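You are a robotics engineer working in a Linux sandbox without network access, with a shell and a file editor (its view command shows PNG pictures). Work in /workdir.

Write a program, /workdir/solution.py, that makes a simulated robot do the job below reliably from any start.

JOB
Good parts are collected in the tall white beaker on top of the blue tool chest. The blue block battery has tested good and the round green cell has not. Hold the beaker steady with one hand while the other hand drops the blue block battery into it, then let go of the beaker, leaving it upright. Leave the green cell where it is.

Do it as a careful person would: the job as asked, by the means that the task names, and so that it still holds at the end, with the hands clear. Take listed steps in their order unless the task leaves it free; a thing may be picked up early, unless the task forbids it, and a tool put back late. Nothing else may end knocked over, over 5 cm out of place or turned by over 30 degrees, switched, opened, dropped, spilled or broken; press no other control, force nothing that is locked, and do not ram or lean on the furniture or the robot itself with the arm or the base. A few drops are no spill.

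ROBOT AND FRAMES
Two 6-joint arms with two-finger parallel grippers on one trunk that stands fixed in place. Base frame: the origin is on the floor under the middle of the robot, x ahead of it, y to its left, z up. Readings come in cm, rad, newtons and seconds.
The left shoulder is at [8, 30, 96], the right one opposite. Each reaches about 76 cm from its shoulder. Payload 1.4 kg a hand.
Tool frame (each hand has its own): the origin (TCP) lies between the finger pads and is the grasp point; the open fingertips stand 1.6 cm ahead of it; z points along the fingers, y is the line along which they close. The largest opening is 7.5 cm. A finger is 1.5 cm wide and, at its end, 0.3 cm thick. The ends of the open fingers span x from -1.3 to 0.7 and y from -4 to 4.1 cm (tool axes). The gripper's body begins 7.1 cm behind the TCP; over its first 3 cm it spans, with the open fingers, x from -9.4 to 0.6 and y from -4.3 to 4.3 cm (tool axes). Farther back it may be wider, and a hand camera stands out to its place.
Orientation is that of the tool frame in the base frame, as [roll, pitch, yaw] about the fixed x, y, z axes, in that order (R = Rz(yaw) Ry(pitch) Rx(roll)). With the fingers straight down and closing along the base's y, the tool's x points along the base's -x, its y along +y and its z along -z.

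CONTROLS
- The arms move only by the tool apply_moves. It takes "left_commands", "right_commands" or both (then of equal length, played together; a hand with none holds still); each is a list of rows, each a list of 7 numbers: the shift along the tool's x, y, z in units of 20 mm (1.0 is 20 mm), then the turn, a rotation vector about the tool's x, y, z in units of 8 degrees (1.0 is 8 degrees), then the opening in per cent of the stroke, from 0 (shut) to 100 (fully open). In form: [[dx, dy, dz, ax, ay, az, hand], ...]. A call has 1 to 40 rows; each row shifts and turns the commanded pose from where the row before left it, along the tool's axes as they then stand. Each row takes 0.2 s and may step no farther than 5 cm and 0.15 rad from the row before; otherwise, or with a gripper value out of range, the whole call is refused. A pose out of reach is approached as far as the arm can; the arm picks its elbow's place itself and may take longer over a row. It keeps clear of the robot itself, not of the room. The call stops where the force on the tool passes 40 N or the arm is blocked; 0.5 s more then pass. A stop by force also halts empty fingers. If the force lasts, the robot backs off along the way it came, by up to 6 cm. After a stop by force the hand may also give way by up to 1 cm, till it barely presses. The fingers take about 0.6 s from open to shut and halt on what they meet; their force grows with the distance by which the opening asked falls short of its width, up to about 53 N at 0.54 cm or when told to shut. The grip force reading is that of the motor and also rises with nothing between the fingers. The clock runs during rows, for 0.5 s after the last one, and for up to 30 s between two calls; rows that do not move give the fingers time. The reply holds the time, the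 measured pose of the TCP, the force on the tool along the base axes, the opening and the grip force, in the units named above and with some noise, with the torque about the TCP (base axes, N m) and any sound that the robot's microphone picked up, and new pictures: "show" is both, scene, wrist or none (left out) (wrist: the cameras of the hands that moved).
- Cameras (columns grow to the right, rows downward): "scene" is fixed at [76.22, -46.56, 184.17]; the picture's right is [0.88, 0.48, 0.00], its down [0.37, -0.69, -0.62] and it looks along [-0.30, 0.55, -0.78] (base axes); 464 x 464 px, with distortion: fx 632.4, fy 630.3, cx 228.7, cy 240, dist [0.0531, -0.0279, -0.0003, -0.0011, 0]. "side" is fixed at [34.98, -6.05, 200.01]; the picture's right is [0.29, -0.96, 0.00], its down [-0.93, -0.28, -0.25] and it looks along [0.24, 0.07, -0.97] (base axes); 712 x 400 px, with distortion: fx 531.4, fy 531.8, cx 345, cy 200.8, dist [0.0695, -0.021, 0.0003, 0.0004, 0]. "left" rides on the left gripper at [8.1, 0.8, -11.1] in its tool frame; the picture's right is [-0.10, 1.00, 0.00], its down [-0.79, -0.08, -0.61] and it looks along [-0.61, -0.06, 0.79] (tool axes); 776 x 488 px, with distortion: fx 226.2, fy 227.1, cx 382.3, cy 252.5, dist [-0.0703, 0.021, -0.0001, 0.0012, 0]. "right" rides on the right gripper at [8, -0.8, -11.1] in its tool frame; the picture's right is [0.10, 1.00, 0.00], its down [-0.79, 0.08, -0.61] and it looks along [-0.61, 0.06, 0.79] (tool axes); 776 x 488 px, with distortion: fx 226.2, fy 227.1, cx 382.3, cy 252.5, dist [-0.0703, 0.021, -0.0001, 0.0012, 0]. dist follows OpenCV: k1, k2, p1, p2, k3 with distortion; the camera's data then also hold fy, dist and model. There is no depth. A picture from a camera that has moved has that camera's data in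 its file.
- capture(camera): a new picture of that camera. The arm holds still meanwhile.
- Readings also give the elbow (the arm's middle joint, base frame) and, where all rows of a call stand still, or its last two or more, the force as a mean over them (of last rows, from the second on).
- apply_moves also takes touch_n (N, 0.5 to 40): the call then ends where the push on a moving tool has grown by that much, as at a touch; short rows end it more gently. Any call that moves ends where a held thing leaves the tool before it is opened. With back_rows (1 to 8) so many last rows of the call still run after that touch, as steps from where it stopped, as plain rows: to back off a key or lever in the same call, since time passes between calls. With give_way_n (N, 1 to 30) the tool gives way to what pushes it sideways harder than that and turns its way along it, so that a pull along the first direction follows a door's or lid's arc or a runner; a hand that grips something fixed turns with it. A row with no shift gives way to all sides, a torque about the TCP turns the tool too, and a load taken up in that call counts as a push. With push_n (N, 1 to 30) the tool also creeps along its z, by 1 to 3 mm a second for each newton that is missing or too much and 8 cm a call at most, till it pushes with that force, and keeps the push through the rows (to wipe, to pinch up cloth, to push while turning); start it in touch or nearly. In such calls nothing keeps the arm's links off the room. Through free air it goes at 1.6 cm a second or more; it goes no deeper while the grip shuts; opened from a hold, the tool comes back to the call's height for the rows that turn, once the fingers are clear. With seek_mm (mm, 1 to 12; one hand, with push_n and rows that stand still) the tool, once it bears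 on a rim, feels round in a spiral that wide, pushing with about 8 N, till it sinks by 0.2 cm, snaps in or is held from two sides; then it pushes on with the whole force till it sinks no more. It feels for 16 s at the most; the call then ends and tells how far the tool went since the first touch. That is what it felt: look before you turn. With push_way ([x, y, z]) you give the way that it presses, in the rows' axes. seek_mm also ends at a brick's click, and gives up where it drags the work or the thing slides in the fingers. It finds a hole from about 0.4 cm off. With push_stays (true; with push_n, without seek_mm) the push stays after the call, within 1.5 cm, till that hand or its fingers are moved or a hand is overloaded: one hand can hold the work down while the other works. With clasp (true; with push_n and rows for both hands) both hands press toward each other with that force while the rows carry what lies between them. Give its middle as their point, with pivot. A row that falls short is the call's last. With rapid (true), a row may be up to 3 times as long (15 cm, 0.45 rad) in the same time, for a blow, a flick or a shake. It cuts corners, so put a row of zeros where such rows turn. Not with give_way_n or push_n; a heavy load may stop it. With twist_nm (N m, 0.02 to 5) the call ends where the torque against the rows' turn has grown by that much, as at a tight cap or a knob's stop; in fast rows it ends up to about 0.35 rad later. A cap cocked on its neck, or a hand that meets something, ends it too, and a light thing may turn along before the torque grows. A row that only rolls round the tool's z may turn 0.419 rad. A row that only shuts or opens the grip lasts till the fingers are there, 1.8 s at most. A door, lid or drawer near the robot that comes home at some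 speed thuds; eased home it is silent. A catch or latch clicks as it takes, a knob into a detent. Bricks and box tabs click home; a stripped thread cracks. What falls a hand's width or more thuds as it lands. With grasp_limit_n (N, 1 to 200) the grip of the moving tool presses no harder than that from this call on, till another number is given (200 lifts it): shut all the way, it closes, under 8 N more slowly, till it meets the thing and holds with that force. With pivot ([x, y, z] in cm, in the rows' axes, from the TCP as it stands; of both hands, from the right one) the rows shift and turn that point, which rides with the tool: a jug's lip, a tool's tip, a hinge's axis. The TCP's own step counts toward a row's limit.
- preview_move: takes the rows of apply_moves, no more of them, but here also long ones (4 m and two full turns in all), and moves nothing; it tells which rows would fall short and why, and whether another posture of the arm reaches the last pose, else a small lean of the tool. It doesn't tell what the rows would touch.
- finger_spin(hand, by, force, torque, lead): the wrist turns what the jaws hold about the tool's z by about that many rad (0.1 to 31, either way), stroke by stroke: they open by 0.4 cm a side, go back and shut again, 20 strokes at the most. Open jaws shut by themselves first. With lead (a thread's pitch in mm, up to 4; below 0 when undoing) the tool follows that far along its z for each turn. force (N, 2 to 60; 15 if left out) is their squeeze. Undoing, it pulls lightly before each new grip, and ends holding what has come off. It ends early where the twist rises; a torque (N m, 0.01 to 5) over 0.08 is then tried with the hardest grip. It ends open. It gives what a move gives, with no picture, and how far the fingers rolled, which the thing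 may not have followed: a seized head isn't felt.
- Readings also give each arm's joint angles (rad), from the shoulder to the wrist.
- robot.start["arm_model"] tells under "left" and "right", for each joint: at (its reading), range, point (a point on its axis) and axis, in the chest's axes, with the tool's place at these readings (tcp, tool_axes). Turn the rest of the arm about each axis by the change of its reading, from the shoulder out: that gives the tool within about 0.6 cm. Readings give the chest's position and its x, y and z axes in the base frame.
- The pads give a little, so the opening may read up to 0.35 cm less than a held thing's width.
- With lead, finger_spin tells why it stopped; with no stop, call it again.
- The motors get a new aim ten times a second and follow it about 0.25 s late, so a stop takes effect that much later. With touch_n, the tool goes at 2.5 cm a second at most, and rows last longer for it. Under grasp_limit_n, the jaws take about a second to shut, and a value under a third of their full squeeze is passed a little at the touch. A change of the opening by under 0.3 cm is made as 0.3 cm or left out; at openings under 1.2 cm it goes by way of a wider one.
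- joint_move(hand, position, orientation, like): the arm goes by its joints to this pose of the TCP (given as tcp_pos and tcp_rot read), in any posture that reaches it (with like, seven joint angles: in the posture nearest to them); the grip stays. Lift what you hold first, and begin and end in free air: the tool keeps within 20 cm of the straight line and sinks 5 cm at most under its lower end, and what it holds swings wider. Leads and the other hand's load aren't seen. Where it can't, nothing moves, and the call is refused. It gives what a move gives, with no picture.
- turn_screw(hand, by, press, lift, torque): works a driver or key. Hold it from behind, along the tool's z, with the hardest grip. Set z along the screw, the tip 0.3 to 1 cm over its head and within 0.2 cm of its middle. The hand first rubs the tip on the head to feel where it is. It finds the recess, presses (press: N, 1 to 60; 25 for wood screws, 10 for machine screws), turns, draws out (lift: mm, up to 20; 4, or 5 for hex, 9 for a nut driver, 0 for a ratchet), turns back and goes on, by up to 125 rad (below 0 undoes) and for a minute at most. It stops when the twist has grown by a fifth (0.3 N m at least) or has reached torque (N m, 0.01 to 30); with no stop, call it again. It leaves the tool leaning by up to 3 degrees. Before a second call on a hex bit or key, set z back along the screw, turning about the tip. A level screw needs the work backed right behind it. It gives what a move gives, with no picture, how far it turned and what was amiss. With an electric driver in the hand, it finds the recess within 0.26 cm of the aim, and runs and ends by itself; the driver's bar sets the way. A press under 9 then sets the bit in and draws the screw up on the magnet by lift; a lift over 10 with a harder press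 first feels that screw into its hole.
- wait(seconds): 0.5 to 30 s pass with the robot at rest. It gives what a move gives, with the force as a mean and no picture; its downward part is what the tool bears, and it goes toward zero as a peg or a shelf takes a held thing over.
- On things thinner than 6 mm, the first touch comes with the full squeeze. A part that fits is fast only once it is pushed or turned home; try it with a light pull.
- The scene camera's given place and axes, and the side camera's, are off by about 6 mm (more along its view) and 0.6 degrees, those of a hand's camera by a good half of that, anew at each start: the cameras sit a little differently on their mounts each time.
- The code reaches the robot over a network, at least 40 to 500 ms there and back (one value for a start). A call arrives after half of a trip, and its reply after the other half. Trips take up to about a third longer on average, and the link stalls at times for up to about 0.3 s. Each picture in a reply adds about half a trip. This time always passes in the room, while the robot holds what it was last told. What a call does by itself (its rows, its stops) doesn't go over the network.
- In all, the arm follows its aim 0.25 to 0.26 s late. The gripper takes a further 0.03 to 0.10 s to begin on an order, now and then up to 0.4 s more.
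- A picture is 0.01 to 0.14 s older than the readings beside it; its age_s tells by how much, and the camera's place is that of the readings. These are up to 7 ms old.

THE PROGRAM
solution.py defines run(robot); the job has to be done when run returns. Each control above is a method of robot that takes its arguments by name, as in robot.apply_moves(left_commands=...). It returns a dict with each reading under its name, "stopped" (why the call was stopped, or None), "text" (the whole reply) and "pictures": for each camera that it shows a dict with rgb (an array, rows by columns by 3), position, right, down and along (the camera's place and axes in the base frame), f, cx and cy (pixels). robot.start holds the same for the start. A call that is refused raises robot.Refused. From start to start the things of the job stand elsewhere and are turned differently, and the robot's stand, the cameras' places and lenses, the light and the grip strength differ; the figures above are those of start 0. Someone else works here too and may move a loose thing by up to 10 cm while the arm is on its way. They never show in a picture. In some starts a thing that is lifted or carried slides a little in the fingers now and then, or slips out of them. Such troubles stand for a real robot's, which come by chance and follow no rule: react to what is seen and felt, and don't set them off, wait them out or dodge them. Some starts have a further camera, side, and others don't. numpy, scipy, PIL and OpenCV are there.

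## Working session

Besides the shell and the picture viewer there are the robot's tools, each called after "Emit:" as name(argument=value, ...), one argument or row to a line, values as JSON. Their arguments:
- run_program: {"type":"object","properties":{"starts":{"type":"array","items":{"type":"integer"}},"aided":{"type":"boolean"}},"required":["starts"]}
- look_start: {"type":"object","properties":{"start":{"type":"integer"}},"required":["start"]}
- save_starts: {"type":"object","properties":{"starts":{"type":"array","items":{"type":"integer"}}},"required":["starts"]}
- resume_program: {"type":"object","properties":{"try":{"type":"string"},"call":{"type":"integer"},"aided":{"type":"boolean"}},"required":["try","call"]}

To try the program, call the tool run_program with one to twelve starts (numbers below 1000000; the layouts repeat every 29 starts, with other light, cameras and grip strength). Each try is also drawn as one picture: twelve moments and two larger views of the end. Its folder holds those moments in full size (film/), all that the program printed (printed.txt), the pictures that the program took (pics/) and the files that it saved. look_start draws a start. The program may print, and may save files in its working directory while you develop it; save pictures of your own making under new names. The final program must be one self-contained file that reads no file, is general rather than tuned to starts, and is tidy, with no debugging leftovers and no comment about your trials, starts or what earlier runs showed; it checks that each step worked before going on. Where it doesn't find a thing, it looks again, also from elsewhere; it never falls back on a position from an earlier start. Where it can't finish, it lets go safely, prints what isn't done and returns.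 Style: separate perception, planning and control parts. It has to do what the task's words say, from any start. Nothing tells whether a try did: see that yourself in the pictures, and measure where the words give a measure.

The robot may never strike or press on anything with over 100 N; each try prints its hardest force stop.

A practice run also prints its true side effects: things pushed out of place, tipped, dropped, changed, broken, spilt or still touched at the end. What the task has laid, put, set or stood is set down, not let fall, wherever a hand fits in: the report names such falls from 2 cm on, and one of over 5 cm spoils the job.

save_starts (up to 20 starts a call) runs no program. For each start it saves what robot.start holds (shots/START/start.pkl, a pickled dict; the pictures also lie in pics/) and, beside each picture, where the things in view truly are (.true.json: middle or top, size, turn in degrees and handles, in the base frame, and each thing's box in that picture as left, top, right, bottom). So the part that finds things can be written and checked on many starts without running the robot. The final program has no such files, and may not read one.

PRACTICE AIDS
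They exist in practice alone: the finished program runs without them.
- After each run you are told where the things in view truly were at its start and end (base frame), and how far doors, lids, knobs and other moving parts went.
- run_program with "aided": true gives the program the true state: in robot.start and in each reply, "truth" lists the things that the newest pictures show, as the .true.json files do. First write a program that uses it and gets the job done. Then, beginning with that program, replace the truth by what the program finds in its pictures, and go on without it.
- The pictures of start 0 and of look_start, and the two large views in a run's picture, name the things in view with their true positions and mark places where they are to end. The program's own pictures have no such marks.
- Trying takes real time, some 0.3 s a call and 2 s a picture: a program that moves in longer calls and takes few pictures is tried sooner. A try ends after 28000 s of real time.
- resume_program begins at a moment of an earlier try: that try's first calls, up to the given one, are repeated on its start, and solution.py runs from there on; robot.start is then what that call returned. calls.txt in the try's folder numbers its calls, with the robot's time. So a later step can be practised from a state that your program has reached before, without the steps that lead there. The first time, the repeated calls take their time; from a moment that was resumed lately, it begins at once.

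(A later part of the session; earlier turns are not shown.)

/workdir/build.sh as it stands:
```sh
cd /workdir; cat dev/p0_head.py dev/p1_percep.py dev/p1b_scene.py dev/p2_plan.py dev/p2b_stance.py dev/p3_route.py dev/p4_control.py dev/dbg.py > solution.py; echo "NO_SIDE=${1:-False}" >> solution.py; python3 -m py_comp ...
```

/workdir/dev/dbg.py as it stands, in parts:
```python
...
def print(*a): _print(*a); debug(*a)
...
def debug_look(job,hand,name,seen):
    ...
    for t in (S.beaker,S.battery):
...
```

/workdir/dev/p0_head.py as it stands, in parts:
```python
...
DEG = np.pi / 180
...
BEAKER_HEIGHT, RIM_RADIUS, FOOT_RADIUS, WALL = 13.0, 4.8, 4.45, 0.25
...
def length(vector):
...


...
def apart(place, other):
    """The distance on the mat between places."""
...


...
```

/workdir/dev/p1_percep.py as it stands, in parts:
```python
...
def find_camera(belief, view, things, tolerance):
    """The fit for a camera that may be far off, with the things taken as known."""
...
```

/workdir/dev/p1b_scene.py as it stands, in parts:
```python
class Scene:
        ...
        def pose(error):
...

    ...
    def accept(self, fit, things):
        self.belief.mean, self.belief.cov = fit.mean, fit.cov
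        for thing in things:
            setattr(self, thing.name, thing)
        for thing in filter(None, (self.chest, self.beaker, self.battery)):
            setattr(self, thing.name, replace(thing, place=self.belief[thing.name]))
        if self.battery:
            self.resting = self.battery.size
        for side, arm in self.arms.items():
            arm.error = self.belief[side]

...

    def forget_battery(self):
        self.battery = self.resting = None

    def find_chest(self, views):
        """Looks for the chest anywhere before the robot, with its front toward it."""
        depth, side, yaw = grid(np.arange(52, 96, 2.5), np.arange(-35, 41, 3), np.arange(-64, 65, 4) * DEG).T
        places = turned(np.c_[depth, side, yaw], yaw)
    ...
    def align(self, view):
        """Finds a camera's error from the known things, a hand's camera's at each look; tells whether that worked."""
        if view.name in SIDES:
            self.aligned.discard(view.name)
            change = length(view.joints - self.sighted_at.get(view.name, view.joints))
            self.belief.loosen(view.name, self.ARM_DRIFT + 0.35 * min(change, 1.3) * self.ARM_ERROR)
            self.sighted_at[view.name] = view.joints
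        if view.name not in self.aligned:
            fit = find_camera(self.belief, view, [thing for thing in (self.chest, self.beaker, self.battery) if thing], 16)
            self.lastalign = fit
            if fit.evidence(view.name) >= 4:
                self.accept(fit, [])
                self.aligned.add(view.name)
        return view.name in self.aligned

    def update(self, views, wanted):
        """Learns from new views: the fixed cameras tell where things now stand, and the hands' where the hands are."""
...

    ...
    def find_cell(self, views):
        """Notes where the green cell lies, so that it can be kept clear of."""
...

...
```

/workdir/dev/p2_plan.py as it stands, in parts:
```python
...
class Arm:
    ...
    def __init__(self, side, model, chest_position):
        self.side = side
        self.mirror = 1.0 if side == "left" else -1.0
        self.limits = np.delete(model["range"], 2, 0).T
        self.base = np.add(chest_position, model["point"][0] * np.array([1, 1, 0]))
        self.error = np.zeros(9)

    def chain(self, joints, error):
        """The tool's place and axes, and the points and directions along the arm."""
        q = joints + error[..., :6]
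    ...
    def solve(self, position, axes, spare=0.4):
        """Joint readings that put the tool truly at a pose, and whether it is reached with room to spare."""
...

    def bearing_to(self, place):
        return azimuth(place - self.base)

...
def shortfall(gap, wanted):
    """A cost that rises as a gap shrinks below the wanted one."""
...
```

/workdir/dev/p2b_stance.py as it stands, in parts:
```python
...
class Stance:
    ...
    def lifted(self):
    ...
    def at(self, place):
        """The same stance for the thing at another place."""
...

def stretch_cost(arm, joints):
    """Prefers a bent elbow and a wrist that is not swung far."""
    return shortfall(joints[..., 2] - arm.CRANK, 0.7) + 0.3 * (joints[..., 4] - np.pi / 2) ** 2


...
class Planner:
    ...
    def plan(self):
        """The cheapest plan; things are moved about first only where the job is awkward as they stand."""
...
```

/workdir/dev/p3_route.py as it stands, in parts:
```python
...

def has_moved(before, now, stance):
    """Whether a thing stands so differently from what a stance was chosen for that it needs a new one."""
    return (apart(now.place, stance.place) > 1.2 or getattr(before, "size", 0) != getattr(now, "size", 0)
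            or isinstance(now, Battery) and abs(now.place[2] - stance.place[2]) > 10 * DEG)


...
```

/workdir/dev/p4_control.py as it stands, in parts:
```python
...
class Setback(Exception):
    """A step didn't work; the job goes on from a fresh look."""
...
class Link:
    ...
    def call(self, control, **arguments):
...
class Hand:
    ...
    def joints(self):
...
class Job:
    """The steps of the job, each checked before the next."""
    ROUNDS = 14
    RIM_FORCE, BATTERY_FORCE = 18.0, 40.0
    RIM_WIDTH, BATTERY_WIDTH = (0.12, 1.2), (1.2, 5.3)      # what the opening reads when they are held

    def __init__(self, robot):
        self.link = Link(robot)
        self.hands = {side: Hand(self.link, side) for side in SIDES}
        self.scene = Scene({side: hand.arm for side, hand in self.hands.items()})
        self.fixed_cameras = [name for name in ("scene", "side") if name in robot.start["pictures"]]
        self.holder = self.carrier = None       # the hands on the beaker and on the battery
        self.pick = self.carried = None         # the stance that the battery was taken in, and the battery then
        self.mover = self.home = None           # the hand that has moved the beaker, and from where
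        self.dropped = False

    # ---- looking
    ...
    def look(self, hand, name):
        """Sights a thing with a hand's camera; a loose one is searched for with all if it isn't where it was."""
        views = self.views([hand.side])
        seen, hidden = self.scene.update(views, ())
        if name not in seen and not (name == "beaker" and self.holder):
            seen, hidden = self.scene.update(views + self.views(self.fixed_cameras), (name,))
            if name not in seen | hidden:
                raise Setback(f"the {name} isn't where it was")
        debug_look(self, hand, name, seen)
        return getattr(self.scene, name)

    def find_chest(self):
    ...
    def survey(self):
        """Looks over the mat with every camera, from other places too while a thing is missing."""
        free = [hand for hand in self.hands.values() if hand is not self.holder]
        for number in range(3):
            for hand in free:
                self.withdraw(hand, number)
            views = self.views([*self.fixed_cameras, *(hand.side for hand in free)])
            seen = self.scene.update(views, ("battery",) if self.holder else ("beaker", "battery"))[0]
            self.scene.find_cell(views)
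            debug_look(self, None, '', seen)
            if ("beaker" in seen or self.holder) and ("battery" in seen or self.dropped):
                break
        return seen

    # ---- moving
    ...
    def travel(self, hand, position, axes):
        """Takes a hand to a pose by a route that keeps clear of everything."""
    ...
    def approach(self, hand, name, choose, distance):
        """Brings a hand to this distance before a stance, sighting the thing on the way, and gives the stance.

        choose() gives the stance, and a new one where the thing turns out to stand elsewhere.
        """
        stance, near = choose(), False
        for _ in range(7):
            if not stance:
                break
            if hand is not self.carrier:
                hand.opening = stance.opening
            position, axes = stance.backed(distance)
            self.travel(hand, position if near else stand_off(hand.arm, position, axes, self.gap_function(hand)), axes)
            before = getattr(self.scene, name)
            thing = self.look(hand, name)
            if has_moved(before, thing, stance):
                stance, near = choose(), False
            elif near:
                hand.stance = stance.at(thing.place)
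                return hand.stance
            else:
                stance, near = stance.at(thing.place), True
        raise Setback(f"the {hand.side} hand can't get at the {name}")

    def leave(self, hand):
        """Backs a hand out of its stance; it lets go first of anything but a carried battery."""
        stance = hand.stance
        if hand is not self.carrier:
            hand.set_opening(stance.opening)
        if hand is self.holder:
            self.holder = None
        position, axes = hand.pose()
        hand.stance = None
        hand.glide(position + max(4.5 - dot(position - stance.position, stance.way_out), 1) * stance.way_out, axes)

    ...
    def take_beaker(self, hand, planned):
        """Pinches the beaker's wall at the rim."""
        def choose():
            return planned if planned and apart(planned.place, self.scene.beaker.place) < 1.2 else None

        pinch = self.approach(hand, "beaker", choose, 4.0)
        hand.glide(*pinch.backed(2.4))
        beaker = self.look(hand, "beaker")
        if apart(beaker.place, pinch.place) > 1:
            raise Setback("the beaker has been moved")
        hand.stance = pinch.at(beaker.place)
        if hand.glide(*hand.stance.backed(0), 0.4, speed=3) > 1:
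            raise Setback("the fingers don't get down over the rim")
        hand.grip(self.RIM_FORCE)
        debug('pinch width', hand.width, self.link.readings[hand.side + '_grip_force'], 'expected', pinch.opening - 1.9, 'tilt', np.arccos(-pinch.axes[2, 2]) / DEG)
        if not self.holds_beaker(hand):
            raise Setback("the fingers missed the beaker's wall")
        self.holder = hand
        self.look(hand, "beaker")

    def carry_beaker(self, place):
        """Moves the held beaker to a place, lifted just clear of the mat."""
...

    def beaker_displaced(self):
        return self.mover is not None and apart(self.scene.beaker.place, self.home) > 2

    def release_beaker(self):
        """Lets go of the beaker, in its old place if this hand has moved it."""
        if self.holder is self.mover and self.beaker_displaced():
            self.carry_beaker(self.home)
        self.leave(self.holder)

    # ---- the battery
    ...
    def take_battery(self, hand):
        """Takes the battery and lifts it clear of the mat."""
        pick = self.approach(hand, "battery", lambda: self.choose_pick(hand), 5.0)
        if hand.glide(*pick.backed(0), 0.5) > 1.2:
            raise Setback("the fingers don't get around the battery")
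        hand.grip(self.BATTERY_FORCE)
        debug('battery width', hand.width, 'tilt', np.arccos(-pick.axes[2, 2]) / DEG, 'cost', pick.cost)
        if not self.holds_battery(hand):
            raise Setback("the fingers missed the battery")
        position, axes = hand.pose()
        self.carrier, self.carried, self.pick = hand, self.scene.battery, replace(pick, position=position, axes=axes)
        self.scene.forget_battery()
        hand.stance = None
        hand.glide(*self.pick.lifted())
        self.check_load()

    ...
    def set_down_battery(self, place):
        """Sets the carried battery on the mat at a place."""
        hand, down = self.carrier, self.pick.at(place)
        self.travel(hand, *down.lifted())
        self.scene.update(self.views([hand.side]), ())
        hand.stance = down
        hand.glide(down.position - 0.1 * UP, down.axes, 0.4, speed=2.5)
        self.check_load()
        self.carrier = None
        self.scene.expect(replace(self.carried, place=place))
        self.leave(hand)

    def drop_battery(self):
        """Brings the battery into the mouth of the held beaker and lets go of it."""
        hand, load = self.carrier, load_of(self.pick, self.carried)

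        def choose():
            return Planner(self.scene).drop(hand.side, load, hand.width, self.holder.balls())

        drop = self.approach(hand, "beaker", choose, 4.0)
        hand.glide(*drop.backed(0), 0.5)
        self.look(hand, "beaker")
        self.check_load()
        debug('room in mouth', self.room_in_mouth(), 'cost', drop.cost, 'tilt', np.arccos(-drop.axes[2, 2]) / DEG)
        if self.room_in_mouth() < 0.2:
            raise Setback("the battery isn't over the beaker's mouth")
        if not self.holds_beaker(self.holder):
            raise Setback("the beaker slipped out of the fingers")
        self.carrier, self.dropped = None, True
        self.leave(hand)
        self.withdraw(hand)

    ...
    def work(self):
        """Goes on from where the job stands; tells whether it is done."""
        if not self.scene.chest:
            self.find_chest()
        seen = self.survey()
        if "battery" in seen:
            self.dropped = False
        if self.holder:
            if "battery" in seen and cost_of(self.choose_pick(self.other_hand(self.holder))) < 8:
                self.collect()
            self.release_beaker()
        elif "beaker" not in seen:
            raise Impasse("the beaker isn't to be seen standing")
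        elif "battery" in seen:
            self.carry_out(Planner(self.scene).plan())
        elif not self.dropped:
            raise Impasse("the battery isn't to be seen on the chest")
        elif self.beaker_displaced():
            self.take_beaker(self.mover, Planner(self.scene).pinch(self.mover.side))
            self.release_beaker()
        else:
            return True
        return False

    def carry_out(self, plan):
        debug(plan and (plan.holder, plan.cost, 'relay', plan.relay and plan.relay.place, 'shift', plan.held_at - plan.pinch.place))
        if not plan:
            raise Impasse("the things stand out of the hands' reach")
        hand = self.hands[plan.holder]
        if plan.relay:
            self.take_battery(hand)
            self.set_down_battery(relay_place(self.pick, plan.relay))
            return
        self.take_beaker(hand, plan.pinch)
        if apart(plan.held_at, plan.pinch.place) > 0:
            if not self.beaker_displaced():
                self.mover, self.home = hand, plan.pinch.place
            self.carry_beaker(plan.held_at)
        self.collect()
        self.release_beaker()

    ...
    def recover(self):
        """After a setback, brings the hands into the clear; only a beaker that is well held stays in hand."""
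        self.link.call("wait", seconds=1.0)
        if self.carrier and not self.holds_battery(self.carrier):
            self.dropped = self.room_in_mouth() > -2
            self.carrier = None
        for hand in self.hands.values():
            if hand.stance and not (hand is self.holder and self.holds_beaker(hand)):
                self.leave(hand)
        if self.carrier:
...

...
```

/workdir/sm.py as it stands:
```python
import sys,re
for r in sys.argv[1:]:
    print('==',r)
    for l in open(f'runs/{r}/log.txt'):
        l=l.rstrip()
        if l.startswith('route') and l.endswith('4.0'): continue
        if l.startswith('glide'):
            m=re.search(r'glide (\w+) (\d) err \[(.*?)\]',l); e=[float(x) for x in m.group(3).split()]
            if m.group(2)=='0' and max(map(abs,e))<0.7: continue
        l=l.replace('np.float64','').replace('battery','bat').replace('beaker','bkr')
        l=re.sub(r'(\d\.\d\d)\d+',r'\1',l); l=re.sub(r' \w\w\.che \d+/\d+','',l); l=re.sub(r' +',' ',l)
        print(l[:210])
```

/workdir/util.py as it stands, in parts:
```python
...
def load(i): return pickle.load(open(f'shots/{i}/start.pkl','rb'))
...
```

```bash
cd /workdir && mkdir -p old/c5 && cp dev/p*.py old/c5/ && python3 - <<'EOF'
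import re
p='dev/p4_control.py'; s=open(p).read()
def rep(a,b,cnt=1):
    global s
    assert s.count(a)==cnt,(a,s.count(a))
    s=s.replace(a,b)
rep('''        self.mover = self.home = None           # the hand that has moved the beaker, and from where
        self.dropped = False
''','''        self.mover = self.taken_at = None       # the hand that moved the beaker, and its place when last taken
        self.earlier_shift = np.zeros(3)        # how far it was moved before that
        self.attempt = None                     # the arm and the stance that are being tried
        self.dropped = False
''')
rep('''        """Sights a thing with a hand's camera; a loose one is searched for with all if it isn't where it was."""
        views = self.views([hand.side])
        seen, hidden = self.scene.update(views, ())
        if name not in seen and not (name == "beaker" and self.holder):
            seen, hidden = self.scene.update(views + self.views(self.fixed_cameras), (name,))
            if name not in seen | hidden:
                raise Setback(f"the {name} isn't where it was")
        debug_look(self, hand, name, seen)
        return getattr(self.scene, name)
''','''        """Sights the loose things with a hand's camera and the fixed ones, and gives the named one."""
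        views = self.views([*self.fixed_cameras, hand.side])
        seen, hidden = self.scene.update(views, [thing.name for thing in self.scene.loose_things()])
        self.scene.find_cell(views)
        debug_look(self, hand, name, seen)
        if name not in seen | hidden and not (name == "beaker" and self.holder):
            raise Setback(f"the {name} isn't where it was")
        return getattr(self.scene, name)
''')
rep('''        """Looks over the mat with every camera, from other places too while a thing is missing."""''',
    '''        """Looks over the mat with every camera, from other places too while it isn't as expected."""''')
rep('''            seen = self.scene.update(views, ("battery",) if self.holder else ("beaker", "battery"))[0]''',
    '''            seen = self.scene.update(views, ("beaker", "battery"))[0]''')
rep('''            if ("beaker" in seen or self.holder) and ("battery" in seen or self.dropped):
                break
        return seen
''','''            if ("beaker" in seen or self.holder) and ("battery" in seen) != self.dropped:
                break
        if "battery" not in seen:
            self.scene.forget_battery()
        return seen
''')
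rep('''        choose() gives the stance, and a new one where the thing turns out to stand elsewhere.
        """
        stance, near = choose(), False
        for _ in range(7):
            if not stance:
                break
''','''        choose() gives the stance, and a new one where things have moved or the hand's camera can't place the hand.
        """
        stance, near, placed = choose(), False, False
        for _ in range(7):
            if not stance:
                break
            self.attempt = hand.arm, stance
''')
rep('''            before = getattr(self.scene, name)
            thing = self.look(hand, name)
            if has_moved(before, thing, stance):
                stance, near = choose(), False
            elif near:
                hand.stance = stance.at(thing.place)
                return hand.stance
            else:
                stance, near = stance.at(thing.place), True
''','''            before = self.scene.loose_things()
            stance = stance.at(self.look(hand, name).place)
            placed = placed or hand.side in self.scene.aligned
            if any(map(has_moved, before, self.scene.loose_things())):
                stance, near, placed = choose(), False, False
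            elif not near:
                near = True
            elif placed:
                hand.stance = stance
                return stance
            else:
                hand.arm.shun(stance)
                stance, near = choose(), False
''')
rep('''        if hand is self.holder:
            self.holder = None
''','''        if hand is self.holder:
            self.earlier_shift, self.holder = self.beaker_shift(), None
''')
rep('''        def choose():
            return planned if planned and apart(planned.place, self.scene.beaker.place) < 1.2 else None

        pinch = self.approach(hand, "beaker", choose, 4.0)
''','''        layout = self.scene.loose_things()

        def choose():
            return None if any(map(has_moved, layout, self.scene.loose_things())) else planned

        pinch = self.approach(hand, "beaker", choose, 4.0)
''')
rep('''        self.holder = hand
        self.look(hand, "beaker")
''','''        self.holder, self.mover, self.taken_at, self.attempt = hand, self.mover or hand, beaker.place, None
        self.look(hand, "beaker")
''')
rep('''    def beaker_displaced(self):
        return self.mover is not None and apart(self.scene.beaker.place, self.home) > 2

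    def release_beaker(self):
        """Lets go of the beaker, in its old place if this hand has moved it."""
        if self.holder is self.mover and self.beaker_displaced():
            self.carry_beaker(self.home)
        self.leave(self.holder)
''','''    def beaker_shift(self):
        """How far the robot has moved the beaker in all."""
        return self.earlier_shift + (self.scene.beaker.place - self.taken_at if self.holder else 0)

    def release_beaker(self):
        """Lets go of the beaker, back in its old place if it has come far from there."""
        hand, shift = self.holder, self.beaker_shift()
        position, axes = hand.pose()
        if length(shift) > self.BEAKER_PLAY and hand.arm.solve(position - shift, axes, spare=0)[1]:
            self.carry_beaker(self.scene.beaker.place - shift)
        self.leave(hand)
''')
rep('''    RIM_FORCE, BATTERY_FORCE = 18.0, 40.0
''','''    BEAKER_PLAY = 2.5                                       # how far from its place the beaker may be left
    RIM_FORCE, BATTERY_FORCE = 18.0, 40.0
''')
rep('''        self.scene.forget_battery()
        hand.stance = None
''','''        self.scene.forget_battery()
        hand.stance, self.attempt, self.dropped = None, None, False
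''')
rep('''        self.travel(hand, *down.lifted())
        self.scene.update(self.views([hand.side]), ())
        hand.stance = down
''','''        self.travel(hand, *down.lifted())
        self.look(hand, "chest")
        if apart(self.scene.beaker.place, place) < RIM_RADIUS + 1.5:
            raise Setback("the beaker stands where the battery was to go")
        hand.stance = down
''')
rep('''        self.carrier, self.dropped = None, True
''','''        self.carrier, self.attempt, self.dropped = None, None, True
''')
rep('''        if "battery" in seen:
            self.dropped = False
        if self.holder:''','''        if self.holder:''')
rep('''        elif self.beaker_displaced():
            self.take_beaker''','''        elif length(self.beaker_shift()) > self.BEAKER_PLAY + 1:
            self.take_beaker''')
rep('''            if not self.beaker_displaced():
                self.mover, self.home = hand, plan.pinch.place
            self.carry_beaker(plan.held_at)
''','''            self.mover = hand
            self.carry_beaker(plan.held_at)
''')
rep('''        self.link.call("wait", seconds=1.0)
''','''        self.link.call("wait", seconds=1.0)
        if self.attempt:
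            (arm, stance), self.attempt = self.attempt, None
            arm.shun(stance)
''')
open(p,'w').write(s)

p='dev/p3_route.py'; s=open(p).read()
rep('''def has_moved(before, now, stance):
    """Whether a thing stands so differently from what a stance was chosen for that it needs a new one."""
    return (apart(now.place, stance.place) > 1.2 or getattr(before, "size", 0) != getattr(now, "size", 0)
            or isinstance(now, Battery) and abs(now.place[2] - stance.place[2]) > 10 * DEG)
''','''def has_moved(before, now):
    """Whether a thing stands so differently from before that a stance has to be chosen anew."""
    return (apart(now.place, before.place) > 1.2
            or isinstance(now, Battery) and (now.size != before.size or abs(now.place[2] - before.place[2]) > 10 * DEG))
''')
open(p,'w').write(s)

p='dev/p2_plan.py'; s=open(p).read()
rep('''        self.error = np.zeros(9)

''','''        self.error = np.zeros(9)
        self.shunned = []           # postures in which a step has failed

''')
rep('''    def bearing_to(self, place):''','''    def shun(self, stance):
        self.shunned.append(self.solve(stance.position, stance.axes)[0])

    def bearing_to(self, place):''')
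open(p,'w').write(s)

p='dev/p2b_stance.py'; s=open(p).read()
rep('''    """Prefers a bent elbow and a wrist that is not swung far."""
    return shortfall(joints[..., 2] - arm.CRANK, 0.7) + 0.3 * (joints[..., 4] - np.pi / 2) ** 2
''','''    """Prefers a bent elbow, a wrist that is not swung far, and postures unlike those that have failed."""
    return (shortfall(joints[..., 2] - arm.CRANK, 0.7) + 0.3 * (joints[..., 4] - np.pi / 2) ** 2
            + sum(3 * shortfall(length(joints - failed), 0.8) for failed in arm.shunned))
''')
s=s.replace('stretch_cost','posture_cost')
open(p,'w').write(s)

p='dev/p1b_scene.py'; s=open(p).read()
rep('''    def forget_battery(self):
        self.battery = self.resting = None
''','''    def forget_battery(self):
        self.battery = self.resting = None

    def loose_things(self):
        return [thing for thing in (self.beaker, self.battery) if thing]
''')
rep('''            fit = find_camera(self.belief, view, [thing for thing in (self.chest, self.beaker, self.battery) if thing], 16)''',
'''            fit = find_camera(self.belief, view, [self.chest, *self.loose_things()], 16)''')
rep('''        for thing in filter(None, (self.chest, self.beaker, self.battery)):''','''        for thing in (self.chest, *self.loose_things()):''')
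open(p,'w').write(s)
EOF
python3 sm.py 012_start10 | cut -c1-200 | head -70
```

```text
== 012_start10
t=14 look all seen batbeache: bea [ 68.31 -15.62] bat [ 59.14 -16.99] 91 4.45 sc.bea 69/70 sc.bat 32/32 si.bea 69/70 si.bat 2/32 le.bea 66/70 le.bat 29/32 ri.bea 64/70 ri.bat 27/32 TRUE bat [59.0, -17
('right', (11.47), 'relay', None, 'shift', array([0., 0., 0.]))
t=28 look right bkr seen batbeache: bea [ 68.23 -15.64] bat [ 59.08 -17.01] 91 4.45 ri.bea 21/51 ri.bat 0/0 sc.bea 43/44 sc.bat 32/32 si.bea 54/62 si.bat 4/19 TRUE bat [59.0, -17.0, 98.4] y-94 t0 bkr 
t=31 look right bkr seen batbeache: bea [ 68.22 -15.64] bat [ 59.07 -17.01] 90 4.45 ri.bea 13/36 ri.bat 0/0 sc.bea 40/41 sc.bat 32/32 si.bea 47/53 si.bat 4/23 TRUE bat [59.0, -17.0, 98.4] y-94 t0 bkr 
t=35 look right bkr seen batbeache: bea [ 68.21 -15.64] bat [ 59.05 -17.02] 89 4.45 ri.bea 15/37 ri.bat 0/0 sc.bea 41/42 sc.bat 32/32 si.bea 54/57 si.bat 1/26 TRUE bat [59.0, -17.0, 98.4] y-94 t0 bkr 
glide right 1 err [ 0.22 -0.2 -0.08] trim [-0.03 0.03 -0.31] [-1.6, -0.6, 0.2]
pinch width 0.89 30.1 expected 1.11 tilt 72.0
t=42 look right bkr seen beache: bea [ 68.46 -15.61] bat [ 59.05 -17.02] 89 4.45 ri.bea 35/37 TRUE bat [59.0, -17.0, 98.4] y-94 t0 bkr [69.0, -16.3, 102.6] y107 t1
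t=48 look left bat seen batbeache: bea [ 69.03 -16.44] bat [ 59.07 -17.04] 87 4.45 le.bea 18/51 le.bat 12/29 sc.bea 37/40 sc.bat 27/27 si.bea 38/38 si.bat 3/32 TRUE bat [59.0, -17.0, 98.4] y-94 t0 bkr
t=51 look left bat seen batbeache: bea [ 69.03 -16.47] bat [ 59.06 -17.05] 87 4.45 le.bea 13/46 le.bat 1/32 sc.bea 36/37 sc.bat 32/32 si.bea 39/41 si.bat 3/32 TRUE bat [59.0, -17.0, 98.4] y-94 t0 bkr 
bat width 0.0 tilt 80.0 cost 2.61
Setback: the fingers missed the bat.
t=72 look all seen batbeache: bea [ 69.03 -16.49] bat [ 58.85 -17.16] 88 4.45 sc.bea 36/37 sc.bat 2/32 si.bea 39/40 si.bat 0/32 le.bea 48/63 le.bat 16/29 TRUE bat [59.5, -18.1, 98.4] y-92 t0 bkr [69.1
t=79 look left bat seen batbeache: bea [ 69.02 -16.51] bat [ 59.67 -18.09] 72 4.45 le.bea 20/51 le.bat 9/27 sc.bea 36/37 sc.bat 28/32 si.bea 39/40 si.bat 0/26 TRUE bat [59.5, -18.1, 98.4] y-92 t0 bkr 
t=84 look left bat seen batbeache: bea [ 69.04 -16.49] bat [ 59.54 -18.18] 74 4.45 le.bea 21/51 le.bat 0/26 sc.bea 36/37 sc.bat 25/26 si.bea 40/41 si.bat 8/25 TRUE bat [59.5, -18.1, 98.4] y-92 t0 bkr 
t=88 look left bat seen batbeache: bea [ 69.04 -16.52] bat [ 59.51 -18.2 ] 75 4.45 le.bea 14/48 le.bat 0/20 sc.bea 36/37 sc.bat 29/32 si.bea 40/41 si.bat 2/26 TRUE bat [59.5, -18.1, 98.4] y-92 t0 bkr 
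glide left 1 err [ 0.21 -0.35 0.65] trim [ 0.03 0.03 -0.32] [4.8, -7.0, 1.4]
glide left 2 err [0. 0.06 1.2 ] trim [-0.1 0.23 -0.65] [-12.4, 13.1, -1.4]
Setback: the fingers don't get around the bat.
glide left 0 err [ 0. 0.07 -0.76] trim [-0.08 0.15 -1. ] [5.0, -5.1, 0.5]
t=106 look all seen batbeache: bea [ 69.07 -16.5 ] bat [ 59.45 -18.19] 76 4.45 sc.bea 36/37 sc.bat 29/32 si.bea 40/41 si.bat 3/26 le.bea 51/63 le.bat 23/25 TRUE bat [59.5, -18.1, 98.4] y-92 t0 bkr [69
t=113 look left bat seen batbeache: bea [ 69.08 -16.52] bat [ 59.5 -18.17] 77 4.45 le.bea 22/51 le.bat 0/28 sc.bea 36/37 sc.bat 27/27 si.bea 41/42 si.bat 3/26 TRUE bat [59.5, -18.1, 98.4] y-92 t0 bkr 
t=116 look left bat seen batbeache: bea [ 69.08 -16.52] bat [ 59.5 -18.18] 78 4.45 le.bea 13/49 le.bat 0/21 sc.bea 35/37 sc.bat 32/32 si.bea 41/42 si.bat 2/26 TRUE bat [59.5, -18.1, 98.4] y-92 t0 bkr 
glide left 0 err [-0.17 -0.06 0.72] trim [-0.07 0.08 -0.34] [-2.9, 2.9, 0.9]
glide left 1 err [-0.11 -0.12 0.69] trim [ 0.05 0.1 -0.71] [-3.1, 2.4, 1.6]
glide left 2 err [ 0.07 -0.21 0.61] trim [ 0.11 0.15 -0.98] [-6.5, 7.1, 0.4]
bat width 0.0 tilt 75.0 cost 2.69
Setback: the fingers missed the bat.
glide left 0 err [ 0.09 0.22 -1.04] trim [ 0.04 0.25 -1. ] [3.4, -5.0, -0.4]
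t=140 look all seen batbeache: bea [ 69.11 -16.46] bat [ 61.37 -20.19] 115 4.45 sc.bea 36/37 sc.bat 18/18 si.bea 41/42 si.bat 0/3 le.bea 49/63 le.bat 17/22 TRUE bat [61.4, -20.3, 98.4] y-74 t0 bkr [69
t=153 look all seen batbeache: bea [ 69.02 -16.13] bat [ 61.37 -20.24] 116 4.45 sc.bea 69/70 sc.bat 24/32 si.bea 69/70 si.bat 5/32 le.bea 61/70 le.bat 16/21 ri.bea 64/70 ri.bat 29/32 TRUE bat [61.4, -
('right', (22.15), 'relay', array([ 56.79, -13.11, 2.42]), 'shift', array([-1.45, 2.63, 0. ]))
t=162 look right bat seen batche: bea [ 69.02 -16.14] bat [ 60.74 -19.61] 109 4.45 ri.bat 25/32 sc.bat 0/0 si.bat 1/32 TRUE bat [61.4, -20.3, 98.4] y-74 t0 bkr [62.5, -12.0, 102.5] y102 t0
t=168 look right bat seen batche: bea [ 69.02 -16.14] bat [ 60.71 -19.59] 107 4.45 ri.bat 25/32 TRUE bat [61.4, -20.3, 98.4] y-74 t0 bkr [62.5, -12.0, 102.5] y102 t0
bat width 2.59 tilt 54.99 cost 0.29
t=192 look all seen batbeache: bea [ 63.77 -11.19] bat [ 56.95 -13.05] 136 4.45 sc.bea 67/70 sc.bat 12/32 si.bea 69/70 si.bat 0/32 le.bea 66/70 le.bat 25/31 ri.bea 68/70 ri.bat 9/32 TRUE bat [57.8, -1
('right', (9.21), 'relay', None, 'shift', array([0., 0., 0.]))
t=201 look right bkr seen beache: bea [ 63.78 -11.15] bat [ 56.96 -13.06] 136 4.45 ri.bea 22/59 sc.bea 31/32 si.bea 64/65 TRUE bat [57.8, -13.8, 98.4] y-42 t0 bkr [63.8, -11.2, 102.5] y107 t0
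t=204 look right bkr seen beache: bea [ 63.79 -11.14] bat [ 56.95 -13.06] 136 4.45 ri.bea 30/63 sc.bea 31/32 si.bea 51/55 TRUE bat [57.8, -13.8, 98.4] y-42 t0 bkr [63.8, -11.2, 102.5] y107 t0
t=207 look right bkr seen beache: bea [ 63.83 -11.21] bat [ 56.95 -13.06] 136 4.45 ri.bea 25/43 TRUE bat [57.8, -13.8, 98.4] y-42 t0 bkr [63.8, -11.2, 102.5] y107 t0
pinch width 0.65 43.2 expected 0.75 tilt 59.99
t=212 look right bkr seen beache: bea [ 63.88 -11.58] bat [ 56.95 -13.06] 136 4.45 ri.bea 32/39 TRUE bat [57.8, -13.8, 98.4] y-42 t0 bkr [64.4, -11.9, 102.6] y106 t1
t=217 look left bat seen batbeache: bea [ 64.31 -11.77] bat [ 63.06 -16.34] 153 4.45 le.bea 15/47 le.bat 14/15 sc.bea 31/32 sc.bat 0/0 si.bea 39/40 si.bat 0/1 TRUE bat [57.8, -13.8, 98.4] y-42 t0 bkr 
Setback: the left hand can't get at the bat.
t=229 look all seen batbeache: bea [ 64.3 -11.75] bat [ 57.65 -13.74] 139 4.45 sc.bea 29/30 sc.bat 6/8 si.bea 39/40 si.bat 0/0 le.bea 50/65 le.bat 32/32 TRUE bat [57.8, -13.8, 98.4] y-42 t0 bkr [64.4,
Setback: the bat isn't where it was.
t=248 look all seen batbeache: bea [ 64.31 -11.71] bat [ 57.68 -13.75] 139 4.45 sc.bea 28/30 sc.bat 2/4 si.bea 38/40 si.bat 0/0 le.bea 50/66 le.bat 32/32 TRUE bat [57.8, -13.8, 98.4] y-42 t0 bkr [64.4
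Setback: the bat isn't where it was.
t=266 look all seen batbeache: bea [ 64.3 -11.67] bat [ 57.66 -13.74] 139 4.45 sc.bea 27/30 sc.bat 1/3 si.bea 38/40 si.bat 0/0 le.bea 50/66 le.bat 32/32 TRUE bat [57.8, -13.8, 98.4] y-42 t0 bkr [64.4,
Setback: the bat isn't where it was.
t=283 look all seen batbeache: bea [ 64.31 -11.65] bat [ 57.68 -13.72] 138 4.45 sc.bea 27/30 sc.bat 2/4 si.bea 37/40 si.bat 0/0 le.bea 51/66 le.bat 32/32 TRUE bat [57.8, -13.8, 98.4] y-42 t0 bkr [64.4
Setback: the bat isn't where it was.
t=300 look all seen batbeache: bea [ 64.31 -11.63] bat [ 57.68 -13.72] 138 4.45 sc.bea 29/30 sc.bat 2/4 si.bea 37/40 si.bat 0/0 le.bea 46/66 le.bat 32/32 TRUE bat [57.8, -13.8, 98.4] y-42 t0 bkr [64.5
Setback: the bat isn't where it was.
t=316 look all seen batbeache: bea [ 64.32 -11.61] bat [ 57.68 -13.72] 139 4.45 sc.bea 29/30 sc.bat 2/4 si.bea 37/40 si.bat 0/0 le.bea 48/66 le.bat 32/32 TRUE bat [57.8, -13.8, 98.4] y-42 t0 bkr [64.5
t=321 look left bat seen batbeache: bea [ 64.33 -11.59] bat [ 60.74 -15.06] 158 4.45 le.bea 19/50 le.bat 13/17 sc.bea 29/30 sc.bat 0/0 si.bea 37/40 si.bat 0/0 TRUE bat [57.8, -13.8, 98.4] y-42 t0 bkr 
Setback: the left hand can't get at the bat.
t=332 look all seen batbeache: bea [ 64.33 -11.58] bat [ 57.67 -13.69] 139 4.45 sc.bea 29/31 sc.bat 8/10 si.bea 37/40 si.bat 0/0 le.bea 49/66 le.bat 32/32 TRUE bat [57.8, -13.8, 98.4] y-42 t0 bkr [64.
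Setback: the bat isn't where it was.
t=351 look all seen batbeache: bea [ 64.32 -11.57] bat [ 57.69 -13.71] 139 4.45 sc.bea 30/32 sc.bat 2/4 si.bea 37/40 si.bat 0/0 le.bea 48/66 le.bat 32/32 TRUE bat [57.8, -13.8, 98.4] y-42 t0 bkr [64.5
Setback: the bat isn't where it was.
Not done: the bat isn't in the bkr (the bat isn't where it was).
```

```bash
cd /workdir && ls runs/012_start10 | head -20; python3 - <<'EOF'
import json,glob
f=sorted(glob.glob('shots/10/pics/*.true.json'))[0]
t=json.load(open(f)); 
th=t['things'] if isinstance(t,dict) else t
for x in th: print({k:v for k,v in x.items() if k!='box'})
EOF
grep -o "^t=[0-9]* \|water beaker.*\|  *beaker \[.*" runs/012_start10/log.txt | paste - - | sed -n 1,30p | cut -c1-100; grep -n "^route" runs/012_start10/log.txt | sed -n 1,25p | tr '\n' ';'
```

```text
calls.txt
film
film.png
log.pkl
log.txt
pics
printed.txt
ref.pkl
solution.py
{'name': 'block battery', 'centre': [59.0, -17.0, 98.4], 'size': [2.6, 1.8, 4.8], 'yaw': -94.0, 'tilt': 0, 'foot_top_z': [96.0, 100.8]}
{'name': 'water beaker', 'centre': [68.2, -15.6, 102.5], 'size': [9.6, 9.4, 13.0], 'yaw': 108.0, 'tilt': 0, 'foot_top_z': [96.0, 109.0]}
{'name': 'rechargeable cell', 'centre': [60.0, 6.0, 96.7], 'size': [5.0, 1.4, 1.4], 'yaw': -90.0, 'tilt': 0, 'foot_top_z': [96.0, 97.4]}
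{'name': 'top tool chest drawer', 'centre': [66.1, 5.0, 87.2], 'handles': [[49.8, 5.0, 91.2]], 'moves': 'slides', 'axis': [-1.0, 0.0, 0.0], 'now': 0.0, 'shut_open': [0.0, 37.5]}
{'name': 'second tool chest drawer', 'centre': [66.1, 5.0, 77.9], 'handles': [[49.8, 5.0, 81.9]], 'moves': 'slides', 'axis': [-1.0, 0.0, 0.0], 'now': 0.0, 'shut_open': [0.0, 37.5]}
{'name': 'third tool chest drawer', 'centre': [66.1, 5.0, 68.5], 'handles': [[49.8, 5.0, 72.5]], 'moves': 'slides', 'axis': [-1.0, 0.0, 0.0], 'now': 0.0, 'shut_open': [0.0, 37.5]}
t=14 	  beaker [68.2, -15.6, 102.5] y108 t0
t=28 	  beaker [68.2, -15.6, 102.5] y108 t0
t=31 	  beaker [68.2, -15.6, 102.5] y108 t0
t=35 	  beaker [68.2, -15.6, 102.5] y108 t0
t=42 	  beaker [69.0, -16.3, 102.6] y107 t1
t=48 	  beaker [69.1, -16.4, 102.6] y106 t1
t=51 	  beaker [69.1, -16.4, 102.6] y106 t1
t=72 	  beaker [69.1, -16.4, 102.6] y106 t1
t=79 	  beaker [69.1, -16.4, 102.6] y106 t1
t=84 	  beaker [69.1, -16.4, 102.6] y106 t1
t=88 	  beaker [69.1, -16.4, 102.6] y106 t1
t=106 	  beaker [69.1, -16.4, 102.6] y106 t2
t=113 	  beaker [69.2, -16.4, 102.6] y106 t2
t=116 	  beaker [69.2, -16.4, 102.6] y106 t2
t=140 	  beaker [69.2, -16.4, 102.6] y105 t2
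t=153 	  beaker [69.1, -16.1, 102.5] y102 t0
t=162 	  beaker [62.5, -12.0, 102.5] y102 t0
t=168 	  beaker [62.5, -12.0, 102.5] y102 t0
t=192 	  beaker [63.8, -11.2, 102.5] y107 t0
t=201 	  beaker [63.8, -11.2, 102.5] y107 t0
t=204 	  beaker [63.8, -11.2, 102.5] y107 t0
t=207 	  beaker [63.8, -11.2, 102.5] y107 t0
t=212 	  beaker [64.4, -11.9, 102.6] y106 t1
t=217 	  beaker [64.4, -11.8, 102.6] y106 t1
t=229 	  beaker [64.4, -11.8, 102.6] y106 t1
t=248 	  beaker [64.4, -11.8, 102.6] y106 t1
t=266 	  beaker [64.4, -11.8, 102.6] y106 t1
t=283 	  beaker [64.4, -11.7, 102.6] y106 t1
t=300 	  beaker [64.5, -11.7, 102.6] y106 t1
t=316 	  beaker [64.5, -11.7, 102.6] y106 t1
1:route left 1 4.0;2:route right 1 4.0;5:route right 1 4.0;7:route right 1 4.0;15:route left 1 4.0;17:route left 1 4.0;23:route left 2 4.0;25:route left 1 4.0;27:route left 1 4.0;29:route left 1 4.0;36:route left 1 4.0;38:route left 1 4.0;40:route left 1 4.0;48:route left 1 4.0;51:route right 1 4.0;54:route right 1 4.0;56:route right 1 4.0;61:route right 1 4.0;64:route right 1 4.0;67:route right 1 4.0;69:route right 1 4.0;76:route left 1 4.0;79:route left 1 4.0;81:route left 1 4.0;83:route left 1 4.0;
```

```bash
cd /workdir && sh build.sh
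```

```text
(no output)
```

Emit:
run_program(
  starts=[10],
  aided=true,
)

```text
start 10: the program ran to its end; ended at 209 s after 103 calls; force stops 0; side effects: water jug is still touched; block battery is still touched; picture: runs/013_start10/film.png
truly, at the start (base frame, cm): block battery middle [59.0, -17.0, 98.4], turned -94.0 degrees; water beaker middle [68.2, -15.6, 102.5], turned 108.0 degrees; rechargeable cell middle [60.0, 6.0, 96.7], turned -90.0 degrees; top tool chest drawer middle [66.1, 5.0, 87.2], slid to 0.0 (shut 0.0, open 37.5); second tool chest drawer middle [66.1, 5.0, 77.9], slid to 0.0 (shut 0.0, open 37.5); third tool chest drawer middle [66.1, 5.0, 68.5], slid to 0.0 (shut 0.0, open 37.5)
truly, at the end (base frame, cm): block battery middle [56.8, -16.1, 102.1], turned -101.0 degrees; water beaker middle [68.6, -15.5, 102.7], turned 106.0 degrees; disc drive middle [85.9, -18.0, 98.0], turned -95.0 degrees; rechargeable cell middle [60.0, 6.0, 96.7], turned -90.0 degrees; top tool chest drawer middle [66.1, 5.0, 87.2], slid to 0.0 (shut 0.0, open 37.5); console top shell middle [83.0, 9.0, 97.9], turned -87.0 degrees; second tool chest drawer middle [66.1, 5.0, 77.9], slid to 0.0 (shut 0.0, open 37.5); third tool chest drawer middle [66.1, 5.0, 68.5], slid to 0.0 (shut 0.0, open 37.5)
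truly, parts that move: top tool chest drawer slides from 0 (shut) to 375 (open) mm: 0 at the start, 0 to 0 on the way, 0 at the end; second tool chest drawer slides from 0 (shut) to 375 (open) mm: 0 at the start, 0 to 0 on the way, 0 at the end; third tool chest drawer slides from 0 (shut) to 375 (open) mm: 0 at the start, 0 to 0 on the way, 0 at the end; fourth tool chest drawer slides from 0 (shut) to 375 (open) mm: 0 at the start, 0 to 0 on the way, 0 at the end
Setback: the left hand can't get at the beaker.
Setback: the left hand didn't get where it was sent.
Setback: the left hand didn't get where it was sent.
Setback: the left hand didn't get where it was sent.
Setback: the left hand didn't get where it was sent.
Setback: the left hand didn't get where it was sent.
Setback: the left hand didn't get where it was sent.
Setback: the left hand didn't get where it was sent.
Setback: a move was stopped: stopped in row 11 (left hand): the arm was blocked; the commanded pose is now the measured one.
Setback: the left hand didn't get where it was sent.
Setback: the left hand didn't get where it was sent.
Setback: the left hand didn't get where it was sent.
Setback: the left hand didn't get where it was sent.
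Setback: the left hand didn't get where it was sent.
Setback: the left hand didn't get where it was sent.
Setback: the left hand didn't get where it was sent.
Setback: the left hand didn't get where it was sent.
Not done: the battery isn't in the beaker (the left hand didn't get where it was sent).
```

```bash
cd /workdir; python3 sm.py 013_start10 | cut -c1-230 | head -70; tail -5 runs/013_start10/calls.txt | cut -c1-300
```

```text
== 013_start10
t=15 look all seen batbeache: bea [ 68.26 -15.58] bat [ 59.1 -16.93] 87 4.45 sc.bea 69/70 sc.bat 32/32 si.bea 69/70 si.bat 2/32 le.bea 63/66 le.bat 28/32 ri.bea 62/68 ri.bat 26/32 TRUE bat [59.0, -17.0, 98.4] y
('right', (10.77), 'relay', None, 'shift', array([0., 0., 0.]))
t=34 look right bkr seen batbeache: bea [ 68.1 -15.61] bat [ 58.97 -16.97] 87 4.45 sc.bea 43/44 sc.bat 32/32 si.bea 54/60 si.bat 2/18 ri.bea 48/51 ri.bat 0/0 TRUE bat [59.0, -17.0, 98.4] y-94 t0 bkr [68.2, -15.
t=43 look right bkr seen batbeache: bea [ 68.04 -15.62] bat [ 58.93 -16.98] 87 4.45 sc.bea 39/41 sc.bat 32/32 si.bea 47/53 si.bat 1/24 ri.bea 36/36 ri.bat 0/0 TRUE bat [59.0, -17.0, 98.4] y-94 t0 bkr [68.2, -15
t=51 look right bkr seen batbeache: bea [ 68.03 -15.62] bat [ 58.9 -17.01] 87 4.45 sc.bea 40/41 sc.bat 32/32 si.bea 48/55 si.bat 6/28 ri.bea 36/36 ri.bat 0/0 TRUE bat [59.0, -17.0, 98.4] y-94 t0 bkr [68.2, -15.
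glide right 1 err [ 0.01 -0.18 -0.04] trim [-0.07 0.05 -0.16] [-9.7, -0.3, -3.9]
pinch width 1.08 13.2 expected 1.11 tilt 72.0
t=64 look right bkr seen batbeache: bea [ 68.16 -15.66] bat [ 58.71 -17.06] 86 4.45 sc.bea 38/41 sc.bat 32/32 si.bea 38/38 si.bat 5/32 ri.bea 33/37 ri.bat 0/0 TRUE bat [59.0, -17.0, 98.4] y-94 t0 bkr [68.6, -15
t=78 look left bat seen batbeache: bea [ 68.5 -16.01] bat [ 58.98 -17.4 ] 89 4.45 sc.bea 36/37 sc.bat 32/32 si.bea 37/38 si.bat 6/32 le.bea 39/49 le.bat 24/30 TRUE bat [59.0, -17.0, 98.4] y-94 t0 bkr [68.6, -15
t=92 look left bat seen batbeache: bea [ 68.5 -16.01] bat [ 58.98 -17.39] 88 4.45 sc.bea 38/41 sc.bat 32/32 si.bea 37/37 si.bat 10/32 le.bea 30/38 le.bat 20/20 TRUE bat [59.0, -17.0, 98.4] y-94 t0 bkr [68.6, -1
glide left 1 err [-0.28 0.39 0.45] trim [ 0.3 -0.25 -0.03] [-5.4, 3.1, 0.6]
glide left 2 err [-0.43 0.18 -0.3 ] trim [ 0.41 -0.44 -0.3 ] [-2.5, 2.5, 1.6]
bat width 2.59 tilt 75.0 cost 1.69
Setback: the left hand can't get at the bkr.
t=112 look left chest seen beache: bea [ 68.51 -16.02] sc.bea 38/41 si.bea 38/38 TRUE bat [56.6, -15.3, 99.3] y-99 t3 bkr [68.6, -15.6, 102.6] y107 t1
glide left 0 err [ 0.16 -0.71 2.4 ] trim [ 0.28 -0.45 -0.02] [-3.7, 3.6, 2.9]
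Setback: the left hand didn't get where it was sent.
glide left 0 err [0.89 0.44 0.24] trim [0. 0. 0.] [-3.1, 4.1, -0.9]
Setback: the left hand didn't get where it was sent.
t=128 look left chest seen beache: bea [ 68.55 -16.07] sc.bea 38/41 si.bea 37/37 le.bea 14/35 TRUE bat [56.5, -15.6, 100.9] y-100 t4 bkr [68.6, -15.6, 102.6] y107 t2
glide left 0 err [ 0.22 -0.09 2.23] trim [0. 0. 0.] [3.2, -2.0, 1.3]
Setback: the left hand didn't get where it was sent.
glide left 0 err [ 0.18 0.1 -0.84] trim [0. 0. 0.] [-5.1, 6.7, -4.2]
t=139 look left chest seen beache: bea [ 68.56 -16.08] sc.bea 37/41 si.bea 37/38 TRUE bat [56.9, -17.2, 102.0] y-100 t4 bkr [68.6, -15.6, 102.6] y107 t2
glide left 0 err [ 0.08 -0.32 2.12] trim [-0.11 -0.06 0.5 ] [-3.2, 2.7, 1.4]
Setback: the left hand didn't get where it was sent.
glide left 0 err [0.85 0.21 0.59] trim [0. 0. 0.] [-2.2, 5.7, -0.9]
Setback: the left hand didn't get where it was sent.
t=156 look left chest seen beache: bea [ 68.39 -16.07] sc.bea 38/41 si.bea 38/38 le.bea 16/34 TRUE bat [56.2, -15.6, 101.0] y-100 t9 bkr [68.5, -15.6, 102.6] y106 t2
Setback: the left hand didn't get where it was sent.
Setback: the left hand didn't get where it was sent.
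t=168 look left chest seen beache: bea [ 68.43 -16.05] sc.bea 33/41 si.bea 38/38 TRUE bat [56.2, -16.6, 98.5] y-101 t7 bkr [68.5, -15.6, 102.6] y106 t2
Setback: a move was stopped: stopped in row 11 (left hand): the arm was blocked; the commanded pose is now the measured one.
glide left 0 err [-0.03 0.02 -1.06] trim [0. 0. 0.] [1.3, -0.8, -2.3]
Setback: the left hand didn't get where it was sent.
t=181 look left chest seen beache: bea [ 68.47 -16.04] sc.bea 31/41 si.bea 37/38 le.bea 21/37 TRUE bat [57.0, -16.6, 101.7] y-101 t11 bkr [68.6, -15.6, 102.7] y106 t2
Setback: the left hand didn't get where it was sent.
glide left 0 err [ 0.29 0.46 -2.62] trim [0. 0. 0.] [10.0, -10.0, 4.8]
Setback: the left hand didn't get where it was sent.
Setback: the left hand didn't get where it was sent.
Setback: the left hand didn't get where it was sent.
Setback: the left hand didn't get where it was sent.
Setback: the left hand didn't get where it was sent.
Setback: the left hand didn't get where it was sent.
Not done: the bat isn't in the bkr (the left hand didn't get where it was sent).
99 202.6 s apply_moves
100 204.1 s wait
101 205.7 s apply_moves
102 207.2 s wait
103 208.8 s apply_moves
```

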